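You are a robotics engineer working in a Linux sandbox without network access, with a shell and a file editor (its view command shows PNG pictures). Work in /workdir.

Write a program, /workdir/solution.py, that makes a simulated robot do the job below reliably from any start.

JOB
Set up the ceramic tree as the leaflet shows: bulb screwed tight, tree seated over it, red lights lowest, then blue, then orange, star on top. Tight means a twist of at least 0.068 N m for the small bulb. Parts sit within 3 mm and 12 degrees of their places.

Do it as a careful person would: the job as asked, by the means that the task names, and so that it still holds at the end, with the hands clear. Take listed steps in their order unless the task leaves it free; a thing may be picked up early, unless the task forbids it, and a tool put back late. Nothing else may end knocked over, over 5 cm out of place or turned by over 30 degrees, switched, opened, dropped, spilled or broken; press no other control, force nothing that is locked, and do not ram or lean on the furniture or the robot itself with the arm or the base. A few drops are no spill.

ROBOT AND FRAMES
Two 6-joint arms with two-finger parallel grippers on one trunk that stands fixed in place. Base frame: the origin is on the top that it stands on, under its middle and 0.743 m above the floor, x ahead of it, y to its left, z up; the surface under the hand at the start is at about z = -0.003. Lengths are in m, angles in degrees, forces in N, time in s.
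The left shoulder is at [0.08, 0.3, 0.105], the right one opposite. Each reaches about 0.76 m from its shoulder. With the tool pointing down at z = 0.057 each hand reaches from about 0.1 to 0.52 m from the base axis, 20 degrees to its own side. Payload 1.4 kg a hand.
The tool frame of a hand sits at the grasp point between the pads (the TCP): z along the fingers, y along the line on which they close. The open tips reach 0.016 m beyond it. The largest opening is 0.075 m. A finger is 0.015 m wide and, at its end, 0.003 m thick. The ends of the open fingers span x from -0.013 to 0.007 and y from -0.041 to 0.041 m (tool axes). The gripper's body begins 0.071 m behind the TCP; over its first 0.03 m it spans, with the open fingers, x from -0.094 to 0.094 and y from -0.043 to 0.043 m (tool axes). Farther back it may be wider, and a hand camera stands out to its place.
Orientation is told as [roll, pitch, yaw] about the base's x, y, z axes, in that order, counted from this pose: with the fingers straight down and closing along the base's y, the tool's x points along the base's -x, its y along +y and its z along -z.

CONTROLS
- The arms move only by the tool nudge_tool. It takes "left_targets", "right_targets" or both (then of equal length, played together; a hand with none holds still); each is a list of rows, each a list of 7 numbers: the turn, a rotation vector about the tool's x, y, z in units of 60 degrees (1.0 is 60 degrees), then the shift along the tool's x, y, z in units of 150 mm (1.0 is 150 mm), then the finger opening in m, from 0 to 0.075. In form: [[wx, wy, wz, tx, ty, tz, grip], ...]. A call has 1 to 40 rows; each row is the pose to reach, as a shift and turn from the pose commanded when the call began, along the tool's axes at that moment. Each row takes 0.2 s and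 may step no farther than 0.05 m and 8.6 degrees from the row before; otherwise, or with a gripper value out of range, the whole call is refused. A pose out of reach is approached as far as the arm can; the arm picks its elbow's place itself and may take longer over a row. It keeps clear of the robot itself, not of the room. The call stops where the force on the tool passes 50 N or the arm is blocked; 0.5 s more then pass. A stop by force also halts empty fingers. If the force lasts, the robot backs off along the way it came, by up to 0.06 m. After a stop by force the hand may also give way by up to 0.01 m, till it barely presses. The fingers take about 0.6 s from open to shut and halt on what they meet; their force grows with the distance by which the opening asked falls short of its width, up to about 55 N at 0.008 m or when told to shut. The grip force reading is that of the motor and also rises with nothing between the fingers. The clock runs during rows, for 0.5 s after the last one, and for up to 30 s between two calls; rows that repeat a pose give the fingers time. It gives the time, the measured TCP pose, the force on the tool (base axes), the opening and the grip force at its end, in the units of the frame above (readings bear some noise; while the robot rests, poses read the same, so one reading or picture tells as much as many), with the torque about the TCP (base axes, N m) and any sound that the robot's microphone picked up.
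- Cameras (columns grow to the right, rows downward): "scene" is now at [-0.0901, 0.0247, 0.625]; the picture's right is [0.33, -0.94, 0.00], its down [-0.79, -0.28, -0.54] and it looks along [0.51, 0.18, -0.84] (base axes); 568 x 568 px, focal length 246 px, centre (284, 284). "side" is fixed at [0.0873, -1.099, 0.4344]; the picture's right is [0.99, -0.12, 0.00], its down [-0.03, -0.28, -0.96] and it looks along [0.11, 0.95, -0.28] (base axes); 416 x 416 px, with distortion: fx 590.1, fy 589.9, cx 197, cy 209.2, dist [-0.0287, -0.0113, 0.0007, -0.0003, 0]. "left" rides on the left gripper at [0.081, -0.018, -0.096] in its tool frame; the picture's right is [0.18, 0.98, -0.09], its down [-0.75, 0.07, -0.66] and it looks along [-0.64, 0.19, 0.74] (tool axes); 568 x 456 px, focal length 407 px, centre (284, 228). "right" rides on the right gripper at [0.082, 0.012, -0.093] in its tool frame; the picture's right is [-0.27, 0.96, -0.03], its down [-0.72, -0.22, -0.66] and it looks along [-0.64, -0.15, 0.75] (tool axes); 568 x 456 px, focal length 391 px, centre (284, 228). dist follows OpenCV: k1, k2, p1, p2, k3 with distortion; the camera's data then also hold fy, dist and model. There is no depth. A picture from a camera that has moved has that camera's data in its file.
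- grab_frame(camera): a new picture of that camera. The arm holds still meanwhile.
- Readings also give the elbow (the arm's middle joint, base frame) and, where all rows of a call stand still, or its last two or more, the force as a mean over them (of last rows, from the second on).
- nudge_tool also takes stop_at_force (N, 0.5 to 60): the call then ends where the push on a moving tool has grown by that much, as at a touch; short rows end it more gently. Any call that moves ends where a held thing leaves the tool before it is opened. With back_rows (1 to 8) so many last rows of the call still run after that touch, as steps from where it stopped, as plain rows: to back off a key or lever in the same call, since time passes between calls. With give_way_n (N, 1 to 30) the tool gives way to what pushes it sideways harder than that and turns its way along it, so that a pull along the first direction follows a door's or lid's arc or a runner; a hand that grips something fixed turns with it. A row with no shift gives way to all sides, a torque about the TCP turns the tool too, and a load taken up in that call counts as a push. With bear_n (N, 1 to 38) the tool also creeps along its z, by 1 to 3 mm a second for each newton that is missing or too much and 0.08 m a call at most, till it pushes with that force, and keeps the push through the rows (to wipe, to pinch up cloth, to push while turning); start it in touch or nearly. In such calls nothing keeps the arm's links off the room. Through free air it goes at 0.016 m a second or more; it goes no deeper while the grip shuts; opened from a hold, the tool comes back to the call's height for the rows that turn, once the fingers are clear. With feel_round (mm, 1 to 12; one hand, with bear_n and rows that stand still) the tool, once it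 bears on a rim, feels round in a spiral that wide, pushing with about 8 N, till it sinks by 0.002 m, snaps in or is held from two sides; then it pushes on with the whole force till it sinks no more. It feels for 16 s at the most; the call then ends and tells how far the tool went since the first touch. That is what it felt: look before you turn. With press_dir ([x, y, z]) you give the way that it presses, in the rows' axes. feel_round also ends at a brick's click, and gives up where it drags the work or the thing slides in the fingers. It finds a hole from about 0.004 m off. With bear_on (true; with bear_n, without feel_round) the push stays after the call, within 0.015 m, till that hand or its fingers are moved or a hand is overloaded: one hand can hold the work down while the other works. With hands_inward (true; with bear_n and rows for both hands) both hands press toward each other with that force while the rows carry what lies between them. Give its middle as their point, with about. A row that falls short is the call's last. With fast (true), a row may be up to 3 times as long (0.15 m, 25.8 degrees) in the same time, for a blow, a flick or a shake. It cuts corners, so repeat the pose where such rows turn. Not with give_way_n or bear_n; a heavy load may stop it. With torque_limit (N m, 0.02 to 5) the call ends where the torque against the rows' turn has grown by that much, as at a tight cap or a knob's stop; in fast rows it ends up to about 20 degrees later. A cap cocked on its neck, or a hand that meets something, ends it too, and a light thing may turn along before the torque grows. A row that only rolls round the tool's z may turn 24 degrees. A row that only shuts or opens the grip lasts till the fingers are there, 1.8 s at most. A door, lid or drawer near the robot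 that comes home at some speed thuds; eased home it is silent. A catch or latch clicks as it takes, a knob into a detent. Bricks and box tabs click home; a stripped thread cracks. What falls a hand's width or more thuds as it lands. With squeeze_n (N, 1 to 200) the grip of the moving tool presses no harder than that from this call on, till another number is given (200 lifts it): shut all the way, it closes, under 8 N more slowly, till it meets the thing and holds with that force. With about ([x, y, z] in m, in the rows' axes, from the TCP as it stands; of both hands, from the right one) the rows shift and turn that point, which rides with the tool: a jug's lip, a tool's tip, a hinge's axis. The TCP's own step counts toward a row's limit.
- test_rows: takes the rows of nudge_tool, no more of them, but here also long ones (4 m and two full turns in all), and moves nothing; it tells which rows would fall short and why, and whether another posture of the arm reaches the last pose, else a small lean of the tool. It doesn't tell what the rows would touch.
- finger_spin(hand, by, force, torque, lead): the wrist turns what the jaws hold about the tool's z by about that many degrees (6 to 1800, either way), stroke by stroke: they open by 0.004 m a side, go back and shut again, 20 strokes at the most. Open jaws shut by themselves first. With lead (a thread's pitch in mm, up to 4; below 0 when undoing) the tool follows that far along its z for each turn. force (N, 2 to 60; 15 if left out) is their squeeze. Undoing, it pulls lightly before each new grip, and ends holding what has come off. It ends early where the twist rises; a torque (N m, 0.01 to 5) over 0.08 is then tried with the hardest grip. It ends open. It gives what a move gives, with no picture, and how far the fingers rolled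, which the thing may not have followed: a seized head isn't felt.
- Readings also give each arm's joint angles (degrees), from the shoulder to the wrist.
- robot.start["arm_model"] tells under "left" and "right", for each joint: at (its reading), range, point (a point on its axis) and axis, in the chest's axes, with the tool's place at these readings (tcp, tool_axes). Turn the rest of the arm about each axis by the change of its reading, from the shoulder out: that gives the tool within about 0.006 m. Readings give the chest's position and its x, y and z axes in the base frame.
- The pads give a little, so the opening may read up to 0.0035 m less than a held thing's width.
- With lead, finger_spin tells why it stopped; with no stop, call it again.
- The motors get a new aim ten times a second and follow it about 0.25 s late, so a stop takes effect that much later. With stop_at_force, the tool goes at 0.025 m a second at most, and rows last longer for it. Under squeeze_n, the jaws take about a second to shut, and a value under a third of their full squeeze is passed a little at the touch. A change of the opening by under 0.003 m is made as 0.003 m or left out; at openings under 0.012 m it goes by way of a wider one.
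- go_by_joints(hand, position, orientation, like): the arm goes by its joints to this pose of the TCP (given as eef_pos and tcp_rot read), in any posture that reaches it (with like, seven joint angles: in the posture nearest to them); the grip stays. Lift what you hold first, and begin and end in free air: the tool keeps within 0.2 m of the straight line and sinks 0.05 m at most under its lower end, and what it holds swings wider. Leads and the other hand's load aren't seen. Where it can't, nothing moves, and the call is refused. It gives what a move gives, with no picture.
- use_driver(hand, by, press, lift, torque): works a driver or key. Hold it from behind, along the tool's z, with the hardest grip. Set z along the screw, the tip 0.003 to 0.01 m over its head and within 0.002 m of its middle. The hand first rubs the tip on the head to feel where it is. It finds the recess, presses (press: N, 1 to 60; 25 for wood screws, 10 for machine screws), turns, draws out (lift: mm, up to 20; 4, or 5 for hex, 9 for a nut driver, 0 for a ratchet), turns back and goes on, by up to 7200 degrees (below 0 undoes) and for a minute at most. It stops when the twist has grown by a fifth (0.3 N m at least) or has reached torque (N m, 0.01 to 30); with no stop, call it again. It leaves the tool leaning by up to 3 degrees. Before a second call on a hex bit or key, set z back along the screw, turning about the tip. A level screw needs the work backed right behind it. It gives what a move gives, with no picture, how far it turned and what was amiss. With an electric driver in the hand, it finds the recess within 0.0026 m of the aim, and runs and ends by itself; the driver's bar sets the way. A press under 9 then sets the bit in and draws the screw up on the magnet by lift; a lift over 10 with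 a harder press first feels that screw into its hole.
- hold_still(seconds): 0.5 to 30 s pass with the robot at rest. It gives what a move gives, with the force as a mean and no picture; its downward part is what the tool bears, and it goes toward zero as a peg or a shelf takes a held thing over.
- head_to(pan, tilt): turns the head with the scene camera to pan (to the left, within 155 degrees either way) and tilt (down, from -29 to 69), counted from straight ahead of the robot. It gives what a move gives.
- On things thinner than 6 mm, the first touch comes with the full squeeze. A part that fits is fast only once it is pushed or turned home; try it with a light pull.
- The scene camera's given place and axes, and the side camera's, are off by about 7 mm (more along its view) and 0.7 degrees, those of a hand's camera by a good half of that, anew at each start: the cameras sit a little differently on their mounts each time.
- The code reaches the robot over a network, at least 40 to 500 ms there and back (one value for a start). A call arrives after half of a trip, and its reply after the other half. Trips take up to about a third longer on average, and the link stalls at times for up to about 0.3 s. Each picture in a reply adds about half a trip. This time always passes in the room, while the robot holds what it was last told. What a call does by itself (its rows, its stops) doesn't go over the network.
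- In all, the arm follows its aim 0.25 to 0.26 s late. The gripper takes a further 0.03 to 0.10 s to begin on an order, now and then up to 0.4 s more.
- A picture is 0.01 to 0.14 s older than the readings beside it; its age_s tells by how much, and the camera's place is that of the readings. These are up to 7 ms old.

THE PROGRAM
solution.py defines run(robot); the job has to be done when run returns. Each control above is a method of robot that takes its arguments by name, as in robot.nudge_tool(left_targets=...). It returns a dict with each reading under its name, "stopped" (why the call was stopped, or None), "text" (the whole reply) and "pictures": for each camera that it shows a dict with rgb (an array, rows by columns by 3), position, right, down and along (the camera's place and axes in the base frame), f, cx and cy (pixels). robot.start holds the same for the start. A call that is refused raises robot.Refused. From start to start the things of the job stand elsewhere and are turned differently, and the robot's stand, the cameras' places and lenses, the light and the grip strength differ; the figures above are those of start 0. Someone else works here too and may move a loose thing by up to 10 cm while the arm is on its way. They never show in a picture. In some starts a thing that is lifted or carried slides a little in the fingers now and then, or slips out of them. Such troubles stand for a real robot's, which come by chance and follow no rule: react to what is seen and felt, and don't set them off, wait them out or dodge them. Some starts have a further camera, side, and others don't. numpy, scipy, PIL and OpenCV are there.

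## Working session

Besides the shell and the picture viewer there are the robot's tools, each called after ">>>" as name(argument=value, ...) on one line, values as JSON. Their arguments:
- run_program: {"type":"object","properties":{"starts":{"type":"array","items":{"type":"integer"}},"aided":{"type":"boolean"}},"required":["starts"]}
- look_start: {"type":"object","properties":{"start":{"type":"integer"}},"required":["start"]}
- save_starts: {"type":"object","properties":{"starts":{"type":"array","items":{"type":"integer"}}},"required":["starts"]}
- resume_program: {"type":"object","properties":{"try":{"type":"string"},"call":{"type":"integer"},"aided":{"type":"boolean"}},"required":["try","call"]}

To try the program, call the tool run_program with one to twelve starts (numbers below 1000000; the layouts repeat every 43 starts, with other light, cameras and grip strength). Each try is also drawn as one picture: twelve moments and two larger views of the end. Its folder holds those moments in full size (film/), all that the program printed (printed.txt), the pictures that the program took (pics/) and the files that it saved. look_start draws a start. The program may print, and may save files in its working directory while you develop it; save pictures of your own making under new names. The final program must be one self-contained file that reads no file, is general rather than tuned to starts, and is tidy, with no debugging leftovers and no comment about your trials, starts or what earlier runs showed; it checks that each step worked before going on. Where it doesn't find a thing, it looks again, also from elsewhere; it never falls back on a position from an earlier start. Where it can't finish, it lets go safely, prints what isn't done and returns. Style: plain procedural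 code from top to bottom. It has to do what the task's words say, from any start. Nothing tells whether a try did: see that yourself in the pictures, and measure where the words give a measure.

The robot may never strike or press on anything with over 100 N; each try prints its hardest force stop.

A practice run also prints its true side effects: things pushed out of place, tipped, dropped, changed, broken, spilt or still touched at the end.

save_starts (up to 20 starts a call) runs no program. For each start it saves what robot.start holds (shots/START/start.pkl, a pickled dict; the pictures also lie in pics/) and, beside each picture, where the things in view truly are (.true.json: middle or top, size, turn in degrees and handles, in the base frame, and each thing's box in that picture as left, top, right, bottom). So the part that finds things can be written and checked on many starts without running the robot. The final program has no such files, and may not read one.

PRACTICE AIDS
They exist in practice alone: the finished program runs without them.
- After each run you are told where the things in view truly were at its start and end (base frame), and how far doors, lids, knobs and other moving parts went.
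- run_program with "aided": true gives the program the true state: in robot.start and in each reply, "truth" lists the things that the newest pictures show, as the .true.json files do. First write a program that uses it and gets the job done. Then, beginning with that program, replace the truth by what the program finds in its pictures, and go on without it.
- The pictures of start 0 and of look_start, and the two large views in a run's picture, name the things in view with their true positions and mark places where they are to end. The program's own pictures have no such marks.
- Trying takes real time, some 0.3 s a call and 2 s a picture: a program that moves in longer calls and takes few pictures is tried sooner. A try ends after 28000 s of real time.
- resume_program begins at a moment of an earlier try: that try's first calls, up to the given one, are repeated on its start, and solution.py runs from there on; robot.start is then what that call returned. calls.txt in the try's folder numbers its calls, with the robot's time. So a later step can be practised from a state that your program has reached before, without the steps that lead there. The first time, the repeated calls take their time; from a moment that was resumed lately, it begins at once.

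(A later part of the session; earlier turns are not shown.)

```bash
cd /workdir && cat src/e_edges.py src/f_world.py
```

```text
# ---------------------------------------------------------------- fitting shapes to pictures

# Weights on log red, green and blue that make a colour stand out from what is round it.
STANDS_OUT = {"white": (0.5, -0.1, 0.6), "dark": (-0.35, -0.35, -0.3), "red": (1, -1, 0), "blue": (-1, 0.1, 0.9),
              "orange": (1.1, -0.5, -0.6), "yellow": (0.2, 0.8, -1), "green": (-1, 0.6, -0.3),
              "brass": (0.5, 0.2, -1), "wood": (1.5, -1, -0.5), "crease": (1.6, 1.6, 1.6)}
ANY_CHANGE = np.float32([(0.33, 0.34, 0.33), (1.4, -1.4, 0), (0.6, 0.6, -1.2)]).T


def make_view(picture):
    rgb = np.asarray(picture["rgb"], np.float32)
    return Record(rgb=rgb, log=np.log(cv2.GaussianBlur(rgb, (0, 0), 0.7) + 14), f=picture["f"],
                           middle=np.array([picture["cx"], picture["cy"]]) - 0.5)


def pixels(view, points):
    """Where points in the camera's frame lie in its picture."""
    return points[..., :2] / np.maximum(points[..., 2:], 1e-3) * view.f + view.middle


def rays(view, uv):
    uv = (np.asarray(uv, float) - view.middle) / view.f
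    return unit(np.concatenate([uv, np.ones(uv.shape[:-1] + (1,))], -1))


def in_picture(view, uv, border=3):
    return ((uv > border) & (uv < np.array(view.rgb.shape[1::-1]) - 1 - border)).all(-1)


def sample(image, uv):
    uv = uv.astype(np.float32)
    flat = uv.reshape(len(uv), -1, 2)
    values = cv2.remap(image, flat, None, cv2.INTER_LINEAR, borderMode=cv2.BORDER_REPLICATE)
    return values.reshape(uv.shape[:-1] + image.shape[2:])


def ray_entry(part, eye, points, pad):
    """Where the rays from eye (0) through points (1) enter a convex part; inf where they miss."""
    entry = np.full(len(points), np.inf)
    off = np.linalg.norm(np.cross(unit(points - eye), part.middle - eye), axis=1)
    near = np.flatnonzero(off < part.radius + pad)
    a = part.planes[:, :3] @ eye + part.planes[:, 3] - pad
    slope = (points[near] - eye) @ part.planes[:, :3].T + 1e-12
    t = -a / slope
    enter, leave = np.where(slope < 0, t, 0).max(1), np.where(slope > 0, t, np.inf).min(1)
    entry[near] = np.where(enter < leave, enter, np.inf)
    return entry


def outline(view, parts, T, others=(), spacing=3.0):
    """The visible edge points of a shape that T carries into the camera's frame.

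    others lists what may hide it, each as (parts, T, margin)."""
    points, normals, owner = [np.zeros((0, 3))], [np.zeros((0, 2))], [np.zeros(0, int)]
    for k, part in enumerate(parts):
        corners = part.corners[carry(T, part.corners)[:, 2] > 0.03]
        if not part.weight or len(corners) < 3:
            continue
        uv = pixels(view, carry(T, corners))
        a = cv2.convexHull(uv.astype(np.float32), returnPoints=False)[:, 0]
        b = np.roll(a, -1)
        side = uv[b] - uv[a]
        length = np.linalg.norm(side, axis=1) + 1e-9
        ends = np.cumsum(length)
        count = int(np.clip(ends[-1] / spacing, 10, 40 + min(ends[-1], 3000) / 12))
        at = (np.arange(count) + 0.5) / count * ends[-1]
        e = np.searchsorted(ends, at)
        share = ((ends[e] - at) / length[e])[:, None]
        points.append(corners[a[e]] * share + corners[b[e]] * (1 - share))
        normals.append(unit(side[e][:, ::-1] * (1, -1)))
        owner.append(np.full(count, k))
    points, normals, owner = np.concatenate(points), np.concatenate(normals), np.concatenate(owner)
    seen = carry(T, points)
    beside = seen + np.c_[normals, np.zeros(len(seen))] * seen[:, 2:] / view.f
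    keep = in_picture(view, pixels(view, seen))
    eye, own_beside = inv(T)[:3, 3], carry(inv(T), beside)
    colours = np.array([part.colour for part in parts])[owner]
    for k, part in enumerate(parts):
        if part.planes is not None:
            entry = ray_entry(part, eye, own_beside, 0.0)
            keep &= (owner == k) | ~((entry < 0.992) | (np.isfinite(entry) & (colours == part.colour)))
    for other_parts, other_T, pad in others:
        eye, there = inv(other_T)[:3, 3], carry(inv(other_T), beside)
        for part in other_parts:
            if part.planes is not None:
                entry = ray_entry(part, eye, there, pad)
                keep &= ~((entry < 0.99) | (np.isfinite(entry) & (colours == part.colour) & (colours != "white")))
    owner = owner[keep]
    return Record(points=points[keep], normals=normals[keep], owner=owner,
                           mix=np.array([STANDS_OUT[part.colour] for part in parts], np.float32)[owner],
                           reverse=np.array([part.reverse for part in parts])[owner],
                           weight=np.array([part.weight for part in parts])[owner])


def edge_strength(view, edges, uv, width=1.3):
    """How well the picture at uv (n, ..., 2) shows each edge, from 0 to 1."""
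    spread = (slice(None),) + (None,) * (uv.ndim - 2)
    step = width * edges.normals[spread]
    change = sample(view.log, uv - step) - sample(view.log, uv + step)
    fall = (change * edges.mix[spread]).sum(-1)
    loose = edges.reverse > 0
    fall[loose] = np.maximum(fall[loose], (length(change[loose] @ ANY_CHANGE) - 0.02) * edges.reverse[spread][loose])
    return fall / (np.abs(fall) + 0.15)


def pixel_slopes(view, T, points):
    """The pixels of a shape's points, and how they change with a small move of the shape."""
    moved = pixels(view, carry(T @ small_move(np.eye(7, 6, -1) * 1e-5), points))
    return moved[0], np.moveaxis(moved[1:] - moved[0], 0, -1) / 1e-5


def rough_fit(view, edges, T, doubt):
    """The move within the doubt that lays the outline best on the picture, to a pixel or two."""
    uv, J = pixel_slopes(view, T, edges.points)
    whole = J.mean(0)
    spread = whole @ doubt @ whole.T + 0.1 * np.eye(2)
    gain = doubt @ whole.T @ inv(spread)
    draws = np.random.default_rng(0).normal(size=(300, 6)) * np.linspace(0, 1.2, 300)[:, None] ** 0.4
    bends = draws @ np.linalg.cholesky(doubt).T @ (np.eye(6) - gain @ whole).T
    rank = np.arange(len(uv)) - np.searchsorted(edges.owner, edges.owner)
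    starts = np.flatnonzero(rank % 12 == 0)
    slopes = np.add.reduceat(J, starts) / np.diff(np.r_[starts, len(uv)])[:, None, None]
    cells = np.clip(np.round(np.einsum("gij,kj->kgi", slopes, bends) / 2), -7, 7).astype(int)
    cells, first = np.unique(cells, axis=0, return_index=True)
    reach, extra = int(np.clip(1.5 * np.sqrt(spread.diagonal().max()), 2, 36)), np.abs(cells).max()
    line = 2.0 * np.arange(-reach - extra, reach + extra + 1)
    moves = np.stack(np.meshgrid(line, line, indexing="ij"), -1)
    strength = edge_strength(view, edges, uv[:, None, None] + moves) * edges.weight[:, None, None]
    maps = np.add.reduceat(strength, starts) / edges.weight.sum()
    windows = np.lib.stride_tricks.sliding_window_view(maps, (2 * reach + 1,) * 2, (1, 2))
    moves = moves[extra:len(line) - extra, extra:len(line) - extra]
    scores = sum(windows[g, cells[:, g, 0] + extra, cells[:, g, 1] + extra] for g in range(len(starts)))
    scores -= 0.004 * (((moves @ inv(spread)) * moves).sum(-1) + 0.3 * (draws[first] ** 2).sum(1)[:, None, None])
    k, i, j = np.unravel_index(scores.argmax(), scores.shape)
    return bends[first[k]] + gain @ moves[i, j]


def find_edges(view, edges, T, reach):
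    """For each outline point, how far outward its edge lies, how clear it is, and if its inside is the brighter."""
    uv = pixels(view, carry(T, edges.points))
    n = edges.normals
    along = n[:, ::-1] * (1, -1)
    across = np.array([-1.0, 0, 1])[:, None, None] * along[:, None, None]
    offsets = np.arange(-reach, reach + 0.1, 0.5)
    strength = edge_strength(view, edges, uv[:, None, None] + across + offsets[:, None] * n[:, None, None]).mean(1)
    strength /= 1.001 - strength
    peak = (strength * np.exp(-0.5 * (offsets / reach) ** 2)).argmax(1)
    offset, clear = offsets[peak], strength[np.arange(len(uv)), peak]
    clear = np.where((peak > 0) & (peak < len(offsets) - 1), clear, 0)
    window = np.linspace(-2.5, 2.5, 11)
    for _ in range(2):
        line = uv[:, None, None] + across + (offset[:, None, None] + window)[..., None] * n[:, None, None]
        colour = sample(view.rgb, line).mean(1)
        inner, outer = colour[:, :2].mean(1), colour[:, -2:].mean(1)
        change = inner - outer
        grey = unit(inner + outer + 1)
        way = change - 0.7 * grey * (change * grey).sum(1, keepdims=True)
        share = ((colour - outer[:, None]) * way[:, None]).sum(-1) / ((change * way).sum(1)[:, None] + 1e-3)
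        offset = offset + np.clip(0.5 * share[:, 1:-1].sum(1) - 2.25, -1, 1)
    brighter = np.tanh(5 * np.log((inner.sum(1) + 30) / (outer.sum(1) + 30)))
    return (uv * n).sum(1) + offset, np.clip((clear - 0.25) / 0.9, 0, 1), brighter


def fit_shape(view, parts, T, doubt, others=()):
    """Fits a shape's pose in the camera's frame, from T with covariance doubt (a move in the shape's frame).

    Gives the pose, what the picture alone says about it, and the share of the outline that was found."""
    edges = outline(view, parts, T, others)
    if len(edges.points) < 12:
        return None
    prior = np.zeros((7, 7))
    prior[:6, :6], prior[6, 6] = inv(doubt), 1 / 0.25 ** 2
    x = np.r_[rough_fit(view, edges, T, doubt), 0]  # the move, and how many pixels too wide bright things look
    for search, noise in ((5.0, 2.5), (3.5, 1.2), (2.5, 0.7), (2.0, 0.5)):
        edges = outline(view, parts, T @ small_move(x), others)
        if len(edges.points) < 12:
            return None
        found, clear, brighter = find_edges(view, edges, T @ small_move(x), search)
        for _ in range(4):
            uv, J = pixel_slopes(view, T @ small_move(x), edges.points)
            J = np.c_[(J * edges.normals[..., None]).sum(1), brighter]
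            miss = found - (uv * edges.normals).sum(1) - x[6] * J[:, 6]
            weight = edges.weight * clear / (1 + (miss / noise) ** 2) ** 2
            told = J.T @ (J * weight[:, None])
            x += np.linalg.solve(told + prior, J.T @ (weight * miss) - prior @ x)
    told[6, 6] += prior[6, 6]
    told = told[:6, :6] - np.outer(told[:6, 6], told[6, :6]) / told[6, 6]
    hit = (clear > 0.15) & (np.abs(miss) < 1.2)
    return Record(pose=T @ small_move(x), move=x[:6], told=told, pull=(told + prior[:6, :6]) @ x[:6],
                           share=edges.weight @ hit / edges.weight.sum(), count=edges.weight @ hit,
                           surprise=x[:6] @ prior[:6, :6] @ x[:6], edges=edges, hit=hit, found=found, clear=clear, wide=x[6])



# ---------------------------------------------------------------- what is where
# One Kalman filter holds the faults of the arms and cameras, the table's height, the size of the set
# and the pose of each thing. Every outline that is found in a picture improves all of them.

LANDMARKS = ("base", "tree", "board")
AWAY = shift(-5, 0, 0)
DRIFT = np.array([0.12, 0.1, 0.1, 0.15, 0.15, 0.2]) * DEG  # joint faults that change with the posture


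def new_unknowns(spread, mean=0.0):
    slot = len(S.x) + np.arange(len(spread))
    S.x = np.r_[S.x, np.zeros(len(spread)) + mean]
    S.P = np.pad(S.P, (0, len(spread)))
    S.P[slot, slot] = np.square(spread)
    return slot


def with_changes():
    """The unknowns, followed by copies with each one changed a little."""
    return S.x + 1e-6 * np.eye(len(S.x) + 1, len(S.x), -1)


def pose_slopes(poses):
    """How a pose, worked out for with_changes(), moves in its own frame with each unknown."""
    return move_size(inv(poses[0]) @ poses[1:]).T / 1e-6


def learn(slopes, told, pull):
    """Takes in a measurement, given as its information matrix and that times its miss."""
    gain = S.P @ slopes.T @ inv(np.eye(len(told)) + told @ slopes @ S.P @ slopes.T)
    S.x = S.x + gain @ pull
    S.P = S.P - gain @ told @ slopes @ S.P
    S.P = (S.P + S.P.T) / 2


def assume_zero(values, spread):
    """Takes in that some values, worked out for with_changes(), are about zero."""
    told = np.eye(values.shape[1]) / np.square(spread)
    learn((values[1:] - values[0]).T / 1e-6, told, -told @ values[0])


def table_height(x=None):
    return (S.x if x is None else x)[..., 0]


def size(x=None):
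    return (S.x if x is None else x)[..., 1]


def joint_faults(hand, q, x):
    """How far the joints truly are from their readings q."""
    arm, load = S.arm[hand], joint_loads(q, S.arm[hand].weight)
    return (x[..., arm.offset] + x[..., arm.drift] + x[..., arm.gain] * q + x[..., arm.sag] * load
            + x[..., arm.hang] * np.tanh(load / 0.1) + x[..., arm.play] * arm.last_way)


def links(hand, q, x=None):
    """The true frames of the links and the TCP at joint readings q."""
    x = S.x if x is None else x
    return plain_links(shift(*shoulder(hand)) @ small_move(x[..., S.arm[hand].foot]), q + joint_faults(hand, q, x))


def tool_at(hand, q=None, x=None):
    return links(hand, S.arm[hand].joints if q is None else q, x)[-1]


def joints_for(hand, T):
    """The joint readings at which the TCP truly has pose(s) T."""
    true = q = plain_joints(shift(*shoulder(hand)) @ small_move(S.x[S.arm[hand].foot]), T)
    for _ in range(3):
        q = true - joint_faults(hand, q, S.x)
    return q


def joint_room(hand, q):
    """How far the arm is from a joint's end, from having its wrist over the shoulder, and from being stretched.

    The more an arm's readings are off, the sooner they become unreliable as it stretches."""
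    fore, pitch = q[..., 1] + q[..., 2], q[..., 1] + q[..., 2] + q[..., 3]
    out = 0.02 + 0.264 * np.sin(q[..., 1]) - 0.06 * np.cos(fore) + 0.245 * np.sin(fore) + 0.074 * np.sin(pitch)
    x, y = S.x[S.arm[hand].foot[:2]]
    stretched = np.clip(13 + 2.3 * np.abs(x * np.cos(q[..., 0]) + y * np.sin(q[..., 0])) / MM, 28, 56) * DEG
    room = np.minimum(np.minimum(q - LOWEST, HIGHEST - q).min(-1), q[..., 2] - stretched)
    return np.nan_to_num(np.minimum(np.minimum(room, pitch - 20 * DEG), 4 * (out - 0.06)), nan=-1.0)


def mount_of(hand, x=None):
    """The hand camera's pose in the tool's frame."""
    return S.arm[hand].bracket @ small_move((S.x if x is None else x)[..., S.arm[hand].mount])


def camera_at(camera, x=None):
    if camera in SIDE:
        return tool_at(camera, x=x) @ mount_of(camera, x)
    return S.head @ small_move((S.x if x is None else x)[..., S.head_fault])


def footing(thing, x):
    """A thing, or a seat for one, rides on the table (None), on a hand, or on another thing."""
    if thing.on is None:
        return shift(0, 0, table_height(x)) @ thing.anchor
    if thing.on in SIDE:
        return tool_at(thing.on, x=x) @ thing.anchor
    return pose_of(thing.on, x) @ scaled(thing.anchor, size(x))


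def pose_of(thing, x=None):
    x = S.x if x is None else x
    return footing(thing, x) @ small_move(x[..., thing.slot])


def tie(slot, poses):
    """Makes six unknowns stand for the doubt about a pose that was worked out for with_changes()."""
    slopes = pose_slopes(poses)
    S.x[slot] = 0
    S.P[slot] = slopes @ S.P
    S.P[:, slot] = S.P @ slopes.T


def ride_on(thing, carrier):
    """Gives a thing another carrier, leaving it where it is."""
    x = with_changes()
    poses = pose_of(thing, x)
    thing.on, thing.anchor = carrier, np.eye(4)
    thing.anchor = scaled(inv(footing(thing, S.x)) @ poses[0], 1 / size() if carrier in S.things else 1)
    tie(thing.slot, inv(footing(thing, x)) @ poses)


def spot_on(thing, point):
    """Where a point of a thing's shape (in mm) is."""
    return point_of(pose_of(thing), np.asarray(point) * MM * size())


def set_pose(thing, on, anchor, doubt):
    thing.on, thing.anchor = on, anchor
    S.x[thing.slot] = S.P[thing.slot] = S.P[:, thing.slot] = 0
    unsettle(thing, doubt)


def unsettle(thing, doubt):
    S.P[np.ix_(thing.slot, thing.slot)] += doubt


def free_slot():
    slot = S.spare_slots.pop() if S.spare_slots else new_unknowns(np.zeros(6))
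    S.x[slot] = S.P[slot] = S.P[:, slot] = 0
    return slot


def new_thing(kind, on, anchor, doubt):
    thing = Record(kind=kind, slot=free_slot(), tries=0, failed=[], misses=0, sure=True, checked=True)
    thing.number = next(S.numbers)  # DEV
    set_pose(thing, on, anchor, doubt)
    S.things.append(thing)
    return thing


def forget(thing):
    """The base, board and tree are only put far away, with all that is on them, till they are found again."""
    if thing.kind in LANDMARKS:
        set_pose(thing, None, AWAY @ turn(2, heading(pose_of(thing)[:, 0])), 0.0)
    else:
        S.things.remove(thing)
        S.spare_slots.append(thing.slot)


def is_away(thing):
    return length(pose_of(thing)[:3, 3]) > 2


def riders(carrier):
    return [thing for thing in S.things if thing.on == carrier]


def all_of(*kinds):
    return [thing for thing in S.things if thing.kind in kinds]


def the(kind):
    if not all_of(kind):
        raise Trouble("the %s was not found" % kind)
    return all_of(kind)[0]


def told_tool_pose(reply, hand):
    T = shift(*reply[hand + "_eef_pos"])
    T[:3, :3] = Rotation.from_euler("xyz", reply[hand + "_tcp_rot"], degrees=True).as_matrix() * (-1, 1, -1)
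    return T


def told_camera_pose(picture):
    T = shift(*picture["position"])
    T[:3, :3] = Rotation.from_matrix(np.array([picture[axis] for axis in ("right", "down", "along")]).T).as_matrix()
    return T


def begin_arm(hand, start):
    T = told_tool_pose(start, hand)
    S.arm[hand] = arm = Record(
        aim=T, joints=plain_joints(shift(*shoulder(hand)), T), last_way=np.zeros(6),
        usual_lag=np.ones((2, 6)), lag=np.ones((2, 6)), weight=0.0, busy=[],
        grip=0.075, opening=start[hand + "_gripper_width"], view=make_view(start["pictures"][hand]),
        bracket=inv(T) @ told_camera_pose(start["pictures"][hand]),
        offset=new_unknowns(np.array([1, 1, 1.5, 2, 1.5, 1.5]) * DEG),
        drift=new_unknowns(DRIFT), gain=new_unknowns(np.full(6, 0.004)),
        sag=new_unknowns(np.array([0, 0.06, 0.12, 0.3, 0.4, 0]) * DEG, np.array([0, 0.03, 0.06, 0.38, 0.35, 0]) * DEG),
        hang=new_unknowns(np.full(6, 0.15 * DEG), 0.12 * DEG),
        play=new_unknowns(np.full(6, 0.08 * DEG), -np.array([0.1, 0.04, 0.02, 0.03, 0.04, 0.13]) * DEG),
        foot=new_unknowns([12 * MM, 8 * MM, 6 * MM, 0.4 * DEG, 0.8 * DEG, 0.7 * DEG], [0, 0, 0, 0, -0.8 * DEG, 0]),
        mount=new_unknowns([3 * MM, 3 * MM, 6 * MM, 0.3 * DEG, 0.3 * DEG, 0.3 * DEG]))
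    for swing in (0, -50 * DEG * SIDE[hand]):
        q = np.array([swing, 25 * DEG, 90 * DEG, 65 * DEG, 0, 0])
        told = plain_links(shift(*shoulder(hand)), q)[-1]
        assume_zero((tool_at(hand, q, with_changes()) - told)[:, :3, 3], 6 * MM)


def begin(robot):
    S.robot, S.random = robot, np.random.default_rng(0)
    S.numbers = itertools.count()  # DEV
    S.x, S.P, S.arm, S.things, S.spare_slots = np.zeros(0), np.zeros((0, 0)), {}, [], []
    S.leaflet, S.bottles, S.lost_at, S.ghosts, S.at_work = None, [], [], [], None
    S.surveyed = S.tight = S.inspected = False
    new_unknowns([5 * MM, 0.045], [-5 * MM, 1])  # the table's height and the set's size
    bulb, star, light = new_unknowns([0.015] * 3, 1)
    S.own_size = {"bulb": bulb, "star": star, **dict.fromkeys(LIGHTS, light)}
    S.head_fault = new_unknowns([5 * MM, 5 * MM, 10 * MM, 0.5 * DEG, 0.5 * DEG, 0.5 * DEG])
    S.head = told_camera_pose(robot.start["pictures"]["scene"])
    for hand in SIDE:
        begin_arm(hand, robot.start)
    for kind in LANDMARKS:
        new_thing(kind, None, AWAY, 0.0)


def note_joints(hand, reply):
    arm = S.arm[hand]
    q = (np.delete(reply[hand + "_joint angles"], 2) - (0, 0, 0, 0, 90, 0)) * DEG
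    q[[0, 4, 5]] *= -SIDE[hand]
    poses = plain_links(shift(*shoulder(hand)), q + 1e-6 * np.eye(7, 6, -1))[-1]
    noise = np.repeat([0.1 * MM, 0.05 * DEG], 3)
    J, miss = pose_slopes(poses) / noise[:, None], move_size(inv(poses[0]) @ told_tool_pose(reply, hand)) / noise
    q += np.linalg.solve(J.T @ J + np.eye(6) / (0.035 * DEG) ** 2, J.T @ miss)
    moved = q - arm.joints
    kept = np.exp(-np.abs(moved).max() / (25 * DEG) - 0.1 * np.tanh(np.abs(moved) / (0.5 * DEG)) - 0.01)
    S.x[arm.drift] *= kept
    S.P[arm.drift] *= kept[:, None]
    S.P[:, arm.drift] *= kept
    S.P[arm.drift, arm.drift] += (1 - kept ** 2) * DRIFT ** 2
    arm.last_way = np.clip(arm.last_way + np.where(np.abs(moved) > 0.06 * DEG, moved, 0) / (0.2 * DEG), -1, 1)
    arm.joints, arm.width = q, reply[hand + "_gripper_width"]
    arm.opening = max([arm.width] + [width_of(thing.kind, inv(thing.anchor)) for thing in riders(hand)])


# ---------------------------------------------------------------- looking

def middle_of(thing):
    return shift(0, 0, MIDDLE[thing.kind] * MM)


def take_picture(camera):
    picture = S.robot.grab_frame(camera=camera)["pictures"][camera]
    view = make_view(picture)
    if camera not in SIDE:
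        S.head = told_camera_pose(picture)
    view.camera, view.pose, view.slot, view.robot = camera, camera_at(camera), None, robot_parts(camera)
    return view


def keep_view(view):
    """Puts the camera's pose into the filter, so that the view stays of use when the camera has moved on."""
    view.pose, view.slot = camera_at(view.camera), free_slot()
    tie(view.slot, camera_at(view.camera, with_changes()))
    return view


def robot_parts(camera):
    """The robot's own shapes, each with its pose in the camera's frame and a margin."""
    shapes, back = [], inv(camera_at(camera))
    for hand in SIDE:
        frames = links(hand, S.arm[hand].joints)
        shapes.append((hand_shape(S.arm[hand].opening), back @ frames[6], (1.2 if hand == camera else 4) * MM))
        if hand != camera:
            shapes += [(parts, back @ frames[k], 0) for k, parts in ARM_SHAPES.items()]
            shapes.append((wrapped(camera_balls(hand)), back @ frames[6], 0))
    return shapes


def as_seen(view, pose, x=None):
    """A pose in the camera's frame, in the shapes' own scale."""
    x = S.x if x is None else x
    camera = camera_at(view.camera, x) if view.slot is None else view.pose @ small_move(x[..., view.slot])
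    return scaled(inv(camera) @ pose, 1 / size(x))


def hiders(view, thing=None):
    """All that may hide a thing in a picture, for outline()."""
    others = [(parts, np.diag([1 / size()] * 3 + [1]) @ T, margin) for parts, T, margin in view.robot]
    for other in S.things:
        if other is not thing:
            holder = thing is not None and other is thing.on or other.kind == "board"
            others.append((SHAPES[other.kind], as_seen(view, pose_of(other)), (-0.3 if holder else 1) * MM))
    return others


def covered(view, shapes):
    """The pixels that these shapes (as from hiders) cover."""
    mask = np.zeros(view.rgb.shape[:2], np.uint8)
    for parts, T, _ in shapes:
        for piece in parts:
            corners = carry(T, piece.corners)
            if (corners[:, 2] > 0.01).sum() > 2:
                uv = np.clip(pixels(view, corners[corners[:, 2] > 0.01]), -3000, 3000)
                cv2.fillConvexPoly(mask, cv2.convexHull(uv.round().astype(np.int32)), 1)
    return mask


def learn_from_fit(slopes, fit, floor):
    """floor: the part of the doubt that no number of edge points removes."""
    trust = inv(np.eye(6) + fit.told @ floor)
    learn(slopes, trust @ fit.told, trust @ fit.pull)


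def match(view, thing, extra):
    """Fits a thing near where it is believed to be; extra is doubt on top of what the filter has."""
    middle, big = (as_seen(view, pose_of(thing)) @ middle_of(thing))[:3, 3], thing.kind in LANDMARKS
    if is_away(thing) or middle[2] < (0.02 if big else 0.04) or not (big or in_picture(view, pixels(view, middle), 0)):
        return None
    x = with_changes()
    poses = as_seen(view, pose_of(thing, x), x)
    if thing.kind in S.own_size:
        poses = scaled(poses, 1 / x[:, S.own_size[thing.kind]])
    slopes = pose_slopes(poses)
    slack = doubt_of(0.15, 0.12 if big else 0.7, middle_of(thing))
    fit = fit_shape(view, SHAPES[thing.kind], poses[0], slopes @ S.P @ slopes.T + extra + slack, hiders(view, thing))
    if fit is None or fit.edges.weight.sum() < (40 if big else 14):
        return None
    fit.slopes, fit.slack, fit.extra = slopes, slack, extra
    fit.worth = fit.share - (0.55 if big else 0.68) - (fit.surprise > 30)
    return fit


def track(view, thing, extras=(0.0,)):
    """True if the picture shows the thing about where it was believed to be; None if it could not show it.

    Each further extra doubt is taken up only if the picture then fits clearly better."""
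    thing.fit = fit = match(view, thing, extras[0])
    if fit is None:
        return None
    handicap = 0.1 + 3 / fit.edges.weight.sum()
    for extra in extras[1:]:
        wider = match(view, thing, extra) if fit.worth < 0.3 - handicap else None
        if wider is not None and wider.worth > max(fit.worth + handicap, handicap - 0.1):
            thing.fit = fit = wider
    S.fits.append((thing.kind, fit))  # DEV
    if fit.worth > 0:
        unsettle(thing, fit.extra)
        learn_from_fit(fit.slopes, fit, fit.slack)
    return bool(fit.worth > 0)


def find_fingers(hand):
    """Measures how the hand's camera sits, from the fingers in its picture."""
    view = take_picture(hand)
    poses = inv(mount_of(hand, with_changes()))
    slopes = pose_slopes(poses)
    fit = fit_shape(view, hand_shape(S.arm[hand].opening), poses[0], slopes @ S.P @ slopes.T + doubt_of(0.2, 0.05))
    if fit is None or fit.share < 0.7:
        return False
    learn_from_fit(slopes, fit, doubt_of(0.25, 0.15))
    return True
```

```bash
cd /workdir && cat src/g_move.py src/h_room.py src/i_look.py
```

```text
# ---------------------------------------------------------------- moving
# A joint stops short of its aim because of friction. That lag is learnt and added to each aim.

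STIFFNESS = np.array([80, 85, 52, 10, 10, 10])  # N m for a radian


def friction(hand, q):
    loads = np.abs(joint_loads(q, S.arm[hand].weight))
    return ((0.27, 0.3, 0.3, 0.45, 0.55, 0.55) + (0, 0.1, 0.09, 0.35, 0.7, 0) * loads) * DEG


def droop(hand, q):
    """How far the joints give under the weight that the hand holds."""
    return S.arm[hand].weight * levers(q) / STIFFNESS


def pull_of(hand):
    """How far each joint is short of where it would be without friction."""
    arm = S.arm[hand]
    return told_joints(hand, arm.aim) + droop(hand, arm.joints) - arm.joints


def told_joints(hand, T):
    return plain_joints(shift(*shoulder(hand)), T)


def told_pose(hand, q):
    return plain_links(shift(*shoulder(hand)), q)[-1]


def note(reply):
    S.reply = reply
    for hand in SIDE:
        note_joints(hand, reply)
    return reply


def reset_aim(hand):
    """Makes the arm's aim known again, after a call that ended early or moved by itself."""
    T = told_pose(hand, S.arm[hand].joints)
    angles = Rotation.from_matrix(T[:3, :3] * (-1, 1, -1)).as_euler("xyz", degrees=True)
    S.arm[hand].aim = T
    try:
        note(S.robot.go_by_joints(hand=hand, position=T[:3, 3].tolist(), orientation=angles.tolist()))
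    except S.robot.Refused as e:
        print("REFUSED", e)  # DEV


def send(hand, aims, still=1, pace=1.0, **options):
    """Runs the arm's aim through these joint angles. False if the call ended early."""
    arm = S.arm[hand]
    poses = []
    for a, b in zip([told_joints(hand, arm.aim)] + list(aims), aims):
        for count in range(1, 200):
            T = told_pose(hand, np.linspace(a, b, count + 1))
            steps = move_size(inv(T[:-1]) @ T[1:])
            if length(steps[:, :3]).max() < 0.045 * pace and length(steps[:, 3:]).max() < 8 * DEG * pace ** 0.5:
                break
        poses += list(T[1:])
    poses += poses[-1:] * still
    for first in range(0, len(poses), 20):
        rows = move_size(inv(arm.aim) @ np.array(poses[first:first + 20]))
        rows = np.c_[rows[:, 3:] / (60 * DEG), rows[:, :3] / 0.15, np.full(len(rows), arm.grip)]
        reply = note(S.robot.nudge_tool(**{hand + "_targets": rows.tolist()}, **options))
        arm.aim = poses[first:first + 20][-1]
        if reply["stopped"] or "out of reach" in reply["text"]:
            for each in SIDE:  # a stop sets back the aims of both arms
                reset_aim(each)
            return False
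    return True


def follow(hand, way, lead=1.0, free=True, **options):
    """Takes the joints along a list of postures, with each aim ahead by the joint's lag."""
    arm, six = S.arm[hand], np.arange(6)
    start, ahead, ways, aims = arm.joints, 0.8 * pull_of(hand), np.zeros(6), []
    if np.abs(way[-1] - start).max() > 10 * DEG:
        arm.lag = arm.usual_lag.copy()
    for a, b in zip([start] + list(way), way):
        moving = np.abs(b - a) > 0.015 * DEG
        ways = np.where(moving, np.sign(b - a), ways)
        lag = ways * arm.lag[(ways > 0).astype(int), six] * friction(hand, b) * lead
        turned_back = np.abs((lag - ahead) * moving).max() > 0.5 * DEG
        ahead = np.where(moving, lag, ahead)
        aims += [q + ahead - droop(hand, q) for q in ([a, b] if turned_back else [b])]
    done = send(hand, aims, **options)
    if done and free:
        if arm.weight:
            give = levers(arm.joints) / STIFFNESS * (np.abs(arm.joints - start) > 0.3 * DEG)
            arm.weight = np.clip(arm.weight + give @ (ahead - pull_of(hand)) / (give @ give + 2e-5), 1, 12)
        lag = pull_of(hand) * ways / friction(hand, arm.joints)
        for j in np.flatnonzero(ways):
            k, went = int(ways[j] > 0), (arm.joints[j] - start[j]) * ways[j]
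            if went < 0.06 * DEG:
                arm.lag[k, j] = np.clip(lag[j] + 0.05, arm.lag[k, j], 3)
            elif moving[j]:
                arm.lag[k, j] += 0.5 * (np.clip(lag[j], -0.5, 3) - arm.lag[k, j])
                arm.usual_lag[k, j] += 0.15 * (np.clip(lag[j], 0, 2.2) - arm.usual_lag[k, j])
    return done


JOINT_SETS = np.array(list(itertools.product((0, 1), repeat=6)), float)[1:]


def miss_of(T, goal, point):
    """How far a point of the tool, and the tool's turn, are from those at the goal (base axes)."""
    turned = Rotation.from_matrix(goal[:3, :3] @ np.swapaxes(T[..., :3, :3], -1, -2)).as_rotvec()
    return np.concatenate([point_of(goal, point) - point_of(T, point), turned], -1)


def edge_to(hand, goal, point, within, degrees=1.5, tries=5, free=True):
    """Brings a point of the tool to within (x, y, z) mm of its place, using the joints that do so most surely."""
    arm, allowed = S.arm[hand], np.r_[np.ones(3) * within * MM, np.ones(3) * degrees * DEG]
    for attempt in range(tries + 1):
        misses = miss_of(tool_at(hand, arm.joints + 1e-5 * np.eye(7, 6, -1)), goal, point) / allowed
        if length(misses[0]) < 1 or attempt == tries:
            return length(misses[0]) < 1.5
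        J = (misses[0] - misses[1:]).T / 1e-5
        used = J * JOINT_SETS[:, None]
        steps = np.linalg.solve(np.swapaxes(used, 1, 2) @ used + np.eye(6) / (12 * DEG) ** 2,
                                (misses[0] @ used)[..., None])[..., 0]
        going_on = pull_of(hand) * np.sign(steps) > 0.4 * friction(hand, arm.joints)
        scatter = np.where(going_on, 0.1, 0.16) * DEG * JOINT_SETS
        best = (((misses[0] - steps @ J.T) ** 2).sum(1) + scatter ** 2 @ (J ** 2).sum(0)
                + 1e6 * (joint_room(hand, arm.joints + steps) < min(joint_room(hand, arm.joints), 0))).argmin()
        if not follow(hand, [arm.joints + steps[best]], np.where(going_on[best], 1, 0.9), free, pace=0.4):
            return False


# ---------------------------------------------------------------- finding the big things with the head camera

GRID = np.stack(np.mgrid[-0.1:0.85:0.006, -0.7:0.8:0.006, :1], -1)[:, :, 0]  # places all over the table
CARD = turn(1, 28 * DEG)  # the leaflet leans back from its lower edge
LEAFLET = [part(carry(CARD, oblong(210, 148.5, 0, 8)[:, [2, 0, 1]] + (0, 0, 151)), "white", reverse=0.6, solid=False)]


def on_table(mm, degrees):
    """The doubt about a thing that stands flat."""
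    return doubt_of(np.array([mm, mm, 0.1]), np.array([0.05, 0.05, degrees]))


def disc(radius):
    return cv2.getStructuringElement(cv2.MORPH_ELLIPSE, (2 * int(radius) + 1,) * 2)


def from_above(view, image, height):
    """A picture laid out over GRID at a height above the table."""
    points = carry(inv(view.pose), GRID + UP * (table_height() + height))
    return sample(image.astype(np.float32), pixels(view, points))


def at_height(view, uv, height):
    """The points that pixels show, if they lie at this height above the table."""
    eye, ray = view.pose[:3, 3], rays(view, uv) @ view.pose[:3, :3].T
    return eye + ray * (table_height() + height - eye[2]) / np.minimum(ray[..., 2:], -0.05)


def best_places(score, count):
    tops = np.argwhere(score >= ndimage.maximum_filter(score, 15))
    return [GRID[i, j] for i, j in sorted(tops, key=lambda at: -score[tuple(at)])[:count]]


def blob_score(view, colour, height, inner, outer):
    """How much a disc about each place stands out, on all sides, from what is round it."""
    image = cv2.GaussianBlur(from_above(view, view.log @ STANDS_OUT[colour], height), (0, 0), 1)
    score = 0
    for a in np.arange(16) * np.pi / 8:
        within, beyond = (ndimage.shift(image, np.array([np.cos(a), np.sin(a)]) * r / 0.006, order=0, mode="nearest")
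                          for r in (inner, outer))
        score = score + (within - beyond) / (np.abs(within - beyond) + 0.12)
    return score * (1 - from_above(view, covered(view, hiders(view)), height))


def best_fit(view, parts, anchors, doubt, thing=None):
    """Of several poses on the table, the one from which the shape fits the picture best: (fit, pose)."""
    others = hiders(view, thing)
    fits = [fit_shape(view, parts, as_seen(view, shift(0, 0, table_height()) @ T), doubt, others) for T in anchors]
    fit = max(filter(None, fits), key=lambda f: f.count * f.share ** 2, default=None)
    if fit is None:
        return None, None
    T = view.pose @ scaled(fit.pose, size())
    return fit, shift(*at_height(view, pixels(view, fit.pose[:3, 3]), 0)[:2], 0) @ turn(2, heading(T[:, 0]))


def table_colour(view):
    near = (length(GRID - (0.25, 0, 0)) < 0.3) & (from_above(view, covered(view, hiders(view)), 0) == 0)
    return np.median(from_above(view, view.log, 0)[near], axis=0)


def tree_guesses(view):
    """Places and turns at which bright spots lie like the tree's cups round something dark or green."""
    free = 1 - covered(view, hiders(view))
    spots = cv2.morphologyEx(view.log @ np.float32(STANDS_OUT["white"]), cv2.MORPH_TOPHAT, disc(5))
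    spots = np.clip(cv2.dilate(cv2.GaussianBlur(spots, (0, 0), 1), disc(1)), 0, 0.6) * free
    green = np.clip((view.log - table_colour(view)) @ STANDS_OUT["green"], 0, 0.5) * free
    body = sum(cv2.GaussianBlur(from_above(view, green, z), (0, 0), 3) for z in (0.02, 0.06, 0.1))
    if S.leaflet is not None:
        body *= from_above(view, covered(view, [(LEAFLET, inv(view.pose) @ S.leaflet, 0)]), 0) == 0
    scores = np.zeros((12,) + body.shape)
    for cups in CUPS.values():
        level = from_above(view, spots, cups[0][2] * MM * size())
        for k, score in enumerate(scores):
            for cup in carry(turn(2, k * 7.5 * DEG), cups) * MM * size():
                score += ndimage.shift(level, -cup[:2] / 0.006, order=0) * body
    return [shift(*at) @ turn(2, yaw * DEG) for at in best_places(scores.max(0), 5) for yaw in range(0, 90, 15)]


def find_big(view, thing):
    """Looks for the base, the board or the tree all over the table."""
    if thing.kind == "base":
        yaw = heading(pose_of(thing)[:, 0])
        guesses = [shift(*at) @ turn(2, yaw) for at in best_places(blob_score(view, "white", 0.012, 0.045, 0.078), 6)]
    elif thing.kind == "board":
        guesses = [shift(*at) @ turn(2, yaw * DEG) for yaw in range(0, 360, 18)
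                   for at in best_places(blob_score(view, "wood", 0.012, 0.065, 0.145), 2)]
    else:
        guesses = tree_guesses(view)
    fit, T = best_fit(view, SHAPES[thing.kind], guesses, on_table(16, 7) + doubt_of(np.array([0, 0, 12]), 0.5))
    S.log("find_big", thing.kind, fit and fit.share, fit and T[:2, 3] / MM)  # DEV
    if fit is not None and fit.share > (0.45 if thing.kind == "tree" else 0.55):
        set_pose(thing, None, T, on_table(15, 5))
        track(view, thing)
        thing.sure = False
        S.bottles = [bottle for bottle in S.bottles if gap_at(bottle.foot, solids_of(thing)) > 0.025]


def find_leaflet(view):
    """The pose of the middle of the leaflet's lower edge, or None."""
    ink = cv2.morphologyEx(view.log.mean(-1), cv2.MORPH_BLACKHAT, disc(4)) > 0.3
    ink = ink & (cv2.dilate(covered(view, hiders(view)), disc(4)) == 0)
    guesses = []
    for at in best_places(ndimage.gaussian_filter(from_above(view, ink, 0.15), 12, mode="constant"), 2):
        places = GRID[length(GRID - at + 0.07 * unit(at)) < 0.26]
        for yaw in np.arange(-60, 61, 3) * DEG:
            T = shift(0, 0, table_height()) @ turn(2, yaw)
            edges = outline(view, LEAFLET, inv(view.pose) @ shift(*places.mean(0)) @ T, spacing=14)
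            if len(edges.points) > 8:
                uv = pixels(view, carry(inv(view.pose), carry(T, edges.points)[:, None] + places))
                score = edge_strength(view, edges, uv, 2.5).mean(0)
                guesses.append((score.max(), shift(*places[score.argmax()]) @ turn(2, yaw)))
    guesses = [T for _, T in sorted(guesses, key=lambda guess: -guess[0])[:8]]
    parts = [part(LEAFLET[0].corners / MM / size(), "white", reverse=0.6, solid=False)]
    fit, T = best_fit(view, parts, guesses, on_table(12, 2) + doubt_of(np.array([0, 0, 8]), 1))
    S.fits.append(("leaflet", fit))  # DEV
    return shift(0, 0, table_height()) @ T if fit is not None and fit.share > 0.45 else None


def unlike(view, ground):
    """For each pixel, from 0 to 1, how surely it differs from a ground colour by more than a shadow."""
    off = cv2.GaussianBlur(view.log, (0, 0), 1) - ground
    light = off.mean(-1)
    tint = length(off - light[..., None]) / (0.08 + 0.07 * np.abs(light))
    return np.clip(np.max([tint, light / 0.27, -light / 0.8], axis=0) * 2 - 1.3, 0, 1)


def find_bottles(view):
    """Adds the other things that stand on the table to those known."""
    shapes = hiders(view)
    if S.leaflet is not None:
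        shapes.append((LEAFLET, inv(view.pose) @ S.leaflet, 0))
    no_table = unlike(view, table_colour(view)) * (1 - cv2.dilate(covered(view, shapes), disc(2)))
    foreign = np.minimum(no_table, unlike(view, np.log(cv2.medianBlur(np.uint8(view.rgb), 91) + 14.0)))
    feet = GRID.reshape(-1, 1, 3) + UP * table_height()
    away = unit((feet - view.pose[:3, 3]) * (1, 1, 0))
    across, column = np.cross(UP, away), feet + UP * np.linspace(0.01, 0.11, 6)[:, None]

    def at(image, points):
        uv = np.swapaxes(pixels(view, carry(inv(view.pose), points)), 0, 1).reshape(-1, GRID.shape[1], 2)
        return sample(image.astype(np.float32), uv).reshape(-1, *GRID.shape[:2], *image.shape[2:])

    def side(radius):
        inner, outer = (at(view.log, column + across * (radius + step)) for step in (-0.006, 0.006))
        return np.minimum(length(inner - outer) / 0.35, 1).mean(0)

    radii = (0.02, 0.027, 0.034, 0.042, 0.05)
    sides = np.array([np.sqrt(side(r) * side(-r)) for r in radii])
    body = np.mean([at(foreign, column + across * r).mean(0) for r in (-0.012, 0, 0.012)], axis=0)
    before = at(foreign, feet - away * np.array([0.045, 0.06, 0.075])[:, None]).mean(0)
    arc = np.linspace(-110, 110, 12)[:, None] * DEG
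    around = at(no_table, feet + 0.06 * (across * np.sin(arc) - away * np.cos(arc))).mean(0)
    score = sides.max(0) * body * (1 - before) * (around < 0.33) * (length(GRID) > 0.25)
    score *= gap_at(feet[:, 0], things_solids()).reshape(score.shape) > 0.08
    for hand in SIDE:
        score *= length((GRID - shoulder(hand))[..., :2]) > 0.155
    if S.leaflet is not None:
        score *= carry(inv(S.leaflet), GRID)[..., 0] < 0.2
    for foot in best_places(score, 6):
        k = length(GRID - foot).argmin()
        line = feet[k] + away[k] * np.arange(-0.05, 0.01, 0.002)[:, None]
        front = line[(sample(np.float32(foreign), pixels(view, carry(inv(view.pose), line))) > 0.25).argmax()]
        radius = radii[sides.argmax(0).flat[k]]
        foot = front + away[k, 0] * (radius - 0.005)
        if score.flat[k] > 0.42 and all(length(foot - other.foot) > 0.015 for other in S.bottles):
            S.bottles.append(Record(foot=foot, radius=radius))


# ---------------------------------------------------------------- getting about and looking with the hands

def solids_of(thing):
    T, s = pose_of(thing), size() * MM
    if thing.kind == "board":
        return [box(T @ shift(0, 0, BOARD[2] * s / 2), BOARD * (s, s, s / 2))]
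    if thing.kind == "base":
        return [cone(spot_on(thing, (0, 0, z)), height * s, r0 * s, r1 * s)
                for z, height, r0, r1 in [(0, 14, 62, 60), (14, 16, 53, 46), (30, 13, 11, 11)]
                ] + [box(T @ shift(0, 0, 34 * s), (22 * s, 22 * s, 5 * s))]
    if thing.kind == "tree":
        cups = [cone(spot_on(thing, (x, y, z - 12)), 12 * s, 8 * s, 8 * s) for x, y, z in sum(CUPS.values(), [])]
        return cups + [cone(spot_on(thing, (0, 0, z0)), (z1 - z0) * s, r0 * s, r1 * s)
                       for z0, z1, r0, r1 in BRANCHES + [(163, 187, 10.4, 10.4)]]
    if thing.kind == "star":
        return [box(T @ shift(0, 0, 40.5 * s), (22 * s, 6 * s, 21 * s)), rod(T[:3, 3], spot_on(thing, (0, 0, 20)), 5 * s)]
    rods = [(6, 20, 6.8), (29, 36, 11.1), (40, 47, 6.8)] if thing.kind == "bulb" else [(2, 36, 2.6), (15, 27, 6.2)]
    return [rod(spot_on(thing, (0, 0, z0)), spot_on(thing, (0, 0, z1)), r * s) for z0, z1, r in rods]


def things_solids(without=()):
    return [solid for thing in S.things if thing not in without for solid in solids_of(thing)]


def room_solids(hand, postures=()):
    """The rest of the robot, the leaflet, the wall behind it and the other things on the table, made a bit bigger.

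    Unless its postures are given, the other arm counts as parked if it isn't busy."""
    solids = robot_solids(hand, postures or S.arm[OTHER[hand]].busy or [parked(OTHER[hand])])
    solids += [rod(bottle.foot, bottle.foot + UP * 0.23, bottle.radius + 0.02) for bottle in S.bottles]
    solids += [solid for kind, solid in S.ghosts if kind in missing()]
    if S.leaflet is not None:
        solids += [box(S.leaflet @ CARD @ shift(0.04, 0, 0.15), (0.052, 0.225, 0.165)),
                   box(S.leaflet @ shift(0.1, 0, 0), (0.11, 0.225, 0.03)),
                   box(S.leaflet @ shift(0.39, 0, 0), (0.2, 1.5, 1.5))]
    return solids


def all_solids(hand, postures=()):
    return room_solids(hand, postures) + things_solids(riders(hand))


def balls_of(kind, T):
    """Balls round a thing that has the pose T."""
    along = {"tree": [(25, 25), (65, 55), (110, 48), (150, 20)], "star": [(3, 3), (14, 6), (38.5, 23)],
             "bulb": [(6.5, 6.6), (15, 7), (31, 11.1), (44, 9)]}.get(kind, [(2.4, 2.4), (17, 6.5), (25, 6), (34, 4.5)])
    balls = [(0, 0, z, r) for z, r in along]
    if kind == "tree":
        balls += [(*at, 14) for at in lathe([(62, 14)], count=16)] + [(*at, 14) for at in lathe([(36, 14)], count=8)]
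    balls = np.array(balls) * MM * size()
    return np.c_[carry(T, balls[:, :3]), balls[:, 3]]


def load_of(hand):
    for thing in riders(hand):
        return balls_of(thing.kind, inv(tool_at(hand)) @ pose_of(thing))


def travel(hand, goal):
    """Takes the arm to a posture, round whatever is in the way; the other arm, if it is idle, goes aside first."""
    arm = S.arm[hand]
    if not joint_room(hand, goal) > -2 * DEG:
        raise Trouble("the %s hand can't reach" % hand)
    if not S.arm[OTHER[hand]].busy and not is_parked(OTHER[hand]):
        arm.busy = [arm.joints]
        try:
            park(OTHER[hand])
        finally:
            arm.busy = []
    solids = all_solids(hand, [S.arm[OTHER[hand]].joints])
    way = find_way(hand, arm.joints, goal, solids, max(arm.opening, arm.grip), load_of(hand))
    if not follow(hand, way[1:], pace=0.4 if arm.weight else 0.6 if riders(hand) else 0.9, still=2):
        raise Trouble("the %s arm was stopped on its way" % hand)
    if not arm.weight and (np.abs(pull_of(hand)) > 3.5 * friction(hand, arm.joints)).any():
        S.log("pull", pull_of(hand) / DEG)  # DEV
        reset_aim(hand)


def is_parked(hand):
    return np.abs(S.arm[hand].joints - parked(hand)).max() < 5 * DEG


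def park(hand):
    if not is_parked(hand):
        travel(hand, parked(hand))


def set_grip(hand, opening, **options):
    S.arm[hand].grip = opening
    return note(S.robot.nudge_tool(**{hand + "_targets": [[0, 0, 0, 0, 0, 0, opening]]}, **options))


def in_sight(hand, tools, points, opening, solids):
    """For each pose of the tool, which of the points its camera would see."""
    view, cameras = S.arm[hand].view, tools @ mount_of(hand)
    local = carry(inv(cameras), points)
    uv = pixels(view, local)
    fingers = cv2.dilate(covered(view, [(hand_shape(opening), inv(mount_of(hand)), 0)]), disc(3))
    seen = in_picture(view, uv, 12) & (local[..., 2] > 0.06) & (sample(fingers, np.clip(uv, -9, 999)) == 0)
    i, j = np.nonzero(seen)
    line = points[j, None] + (cameras[i, :3, 3] - points[j])[:, None] * np.geomspace(0.04, 0.8, 9)[:, None]
    for solid in solids:
        near = length(np.cross(unit(line[:, -1] - line[:, 0]), solid[1] - line[:, 0])) < solid[2]
        hidden = distance_to(solid, line[near].reshape(-1, 3)).reshape(-1, 9).min(1, initial=1) < 0
        seen[i[near][hidden], j[near][hidden]] = False
    return seen


def screens(hand, target):
    """The solids that may come between a hand's camera and a thing."""
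    other, solids = S.arm[OTHER[hand]], things_solids([target] + riders(hand))
    if other.busy:
        solids += [rod(at, at, r) for at, r in zip(*robot_balls(OTHER[hand], other.busy[-1], other.opening))]
    return solids


def facing(ahead):
    """Turns that take the z axis to these directions."""
    return turn(2, heading(ahead)) @ turn(1, np.arccos(unit(ahead)[..., 2]))


def vantage(hand, points, distances, earlier=(), target=None, steep=(40, 85), gap=0.03):
    """The posture that shows the points best, and its worth.

    earlier lists views as (camera's place, which points it showed); a new direction is worth more than an old one."""
    arm, count, draw = S.arm[hand], 4000, S.random.uniform
    wanted = 0.3 ** sum((shown for _, shown in earlier), np.zeros(len(points)))
    aims = points[S.random.choice(len(points), (count, 2), p=wanted / wanted.sum())].mean(1)
    ahead = (turn(2, draw(0, 2 * np.pi, count)) @ turn(1, draw(*steep, count) * DEG))[:, :3, 0]
    in_camera = facing(rays(arm.view, np.c_[draw(200, 370, count), draw(90, 230, count)]))
    cameras = (shift(*(aims - ahead * draw(*distances, (count, 1))).T) @ facing(ahead)
               @ turn(2, draw(0, 2 * np.pi, count)) @ inv(in_camera))
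    q = joints_for(hand, cameras @ inv(mount_of(hand)))
    q = q[joint_room(hand, q) > 6 * DEG][:600]
    if len(q):
        q = q[clearance(hand, q, all_solids(hand), arm.opening, load_of(hand), far=gap) >= gap]
    if not len(q):
        return None, 0.0
    tools = tool_at(hand, q)
    eyes = (tools @ mount_of(hand))[:, None, :3, 3]
    worth = in_sight(hand, tools, points, arm.opening, screens(hand, target)) * wanted
    for eye, shown in earlier:
        worth *= np.where(shown, np.minimum(1.3 * np.sin(angle_between(eyes - points, eye - points)), 1), 1)
    worth = (worth * np.minimum(1.4 * distances[0] / length(eyes - points), 1) ** 2).mean(1)
    worth /= 1 + 0.4 * length((q - arm.joints) * REACH)
    return q[worth.argmax()], worth.max()


def wobble(thing):
    """How far a thing may have moved since it was last seen, without anything being amiss."""
    if thing.on in SIDE:
        pads = hold_on(thing) @ shift(0, 0, 0.009)
        return doubt_of(np.array([0.1, 0.01, 0.1]), np.array([0.05, 0.3, 0.05]), scaled(pads, 1 / size()))
    if thing.kind in LANDMARKS:
        return doubt_of(np.array([0.08, 0.08, 0.005]), np.array([0.003, 0.003, 0.1]))
    return doubt_of(0.1, np.array([0.35, 0.35, 1 if thing.kind == "star" else 0.35]), middle_of(thing))


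def look(hand, target=None):
    """Takes a picture with a hand's camera and brings up to date all that it shows."""
    arm = S.arm[hand]
    view = arm.view = take_picture(hand)

    def order(thing):
        return thing.kind not in LANDMARKS, angle_between(as_seen(view, pose_of(thing))[:3, 3], (0, -0.2, 1))

    def track_all(things, amounts):
        return {thing: track(view, thing, [amount * wobble(thing) for amount in amounts(thing)]) for thing in things}

    unsure = [thing for thing in S.things if not thing.sure]
    things = [thing for thing in sorted(S.things, key=order) if thing not in unsure and thing.on not in unsure]
    view.shown = track_all(things, lambda thing: (1, 300, 2500)[:2 + (thing is target or thing.kind in LANDMARKS)])
    around = [thing for thing in things if thing.on != hand and view.shown[thing] is not None]
    if len(around) > 1 and not any(view.shown[thing] for thing in around):  # the camera itself may be elsewhere
        before = S.x.copy(), S.P.copy()
        S.P[arm.drift, arm.drift] += DEG ** 2
        again = track_all(around, lambda thing: [1])
        S.log("relocate", list(again.values()))  # DEV
        if list(again.values()).count(True) > 1:
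            view.shown.update(again)
        else:
            S.x, S.P = before
    for thing in things:
        unclear = thing.fit is None or thing.fit.worth > -0.17 or any(view.shown.get(each) for each in riders(thing))
        if view.shown[thing] is False and unclear:
            view.shown[thing] = None
        thing.misses = 0 if view.shown[thing] else thing.misses + (view.shown[thing] is False)
    return view


def go_and_look(points, distances, earlier, target=None, hands=SIDE, **options):
    """Moves the empty hand that sees the points best and looks; adds the view to the list of earlier ones."""
    for attempts_left in (2, 1, 0):
        offers = {hand: vantage(hand, points, distances, earlier, target, **options) for hand in hands if not riders(hand)}
        hand = max(offers, key=lambda name: offers[name][1])
        try:
            if offers[hand][1] <= 0:
                raise Trouble("no place to look from")
            travel(hand, offers[hand][0])
            break
        except Trouble:
            if not attempts_left:
                raise
            distances = distances[0], 1.25 * distances[1]
    shown = in_sight(hand, tool_at(hand)[None], points, S.arm[hand].opening, screens(hand, target))[0]
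    earlier.append((camera_at(hand)[:3, 3], shown))
    return look(hand, target)
```

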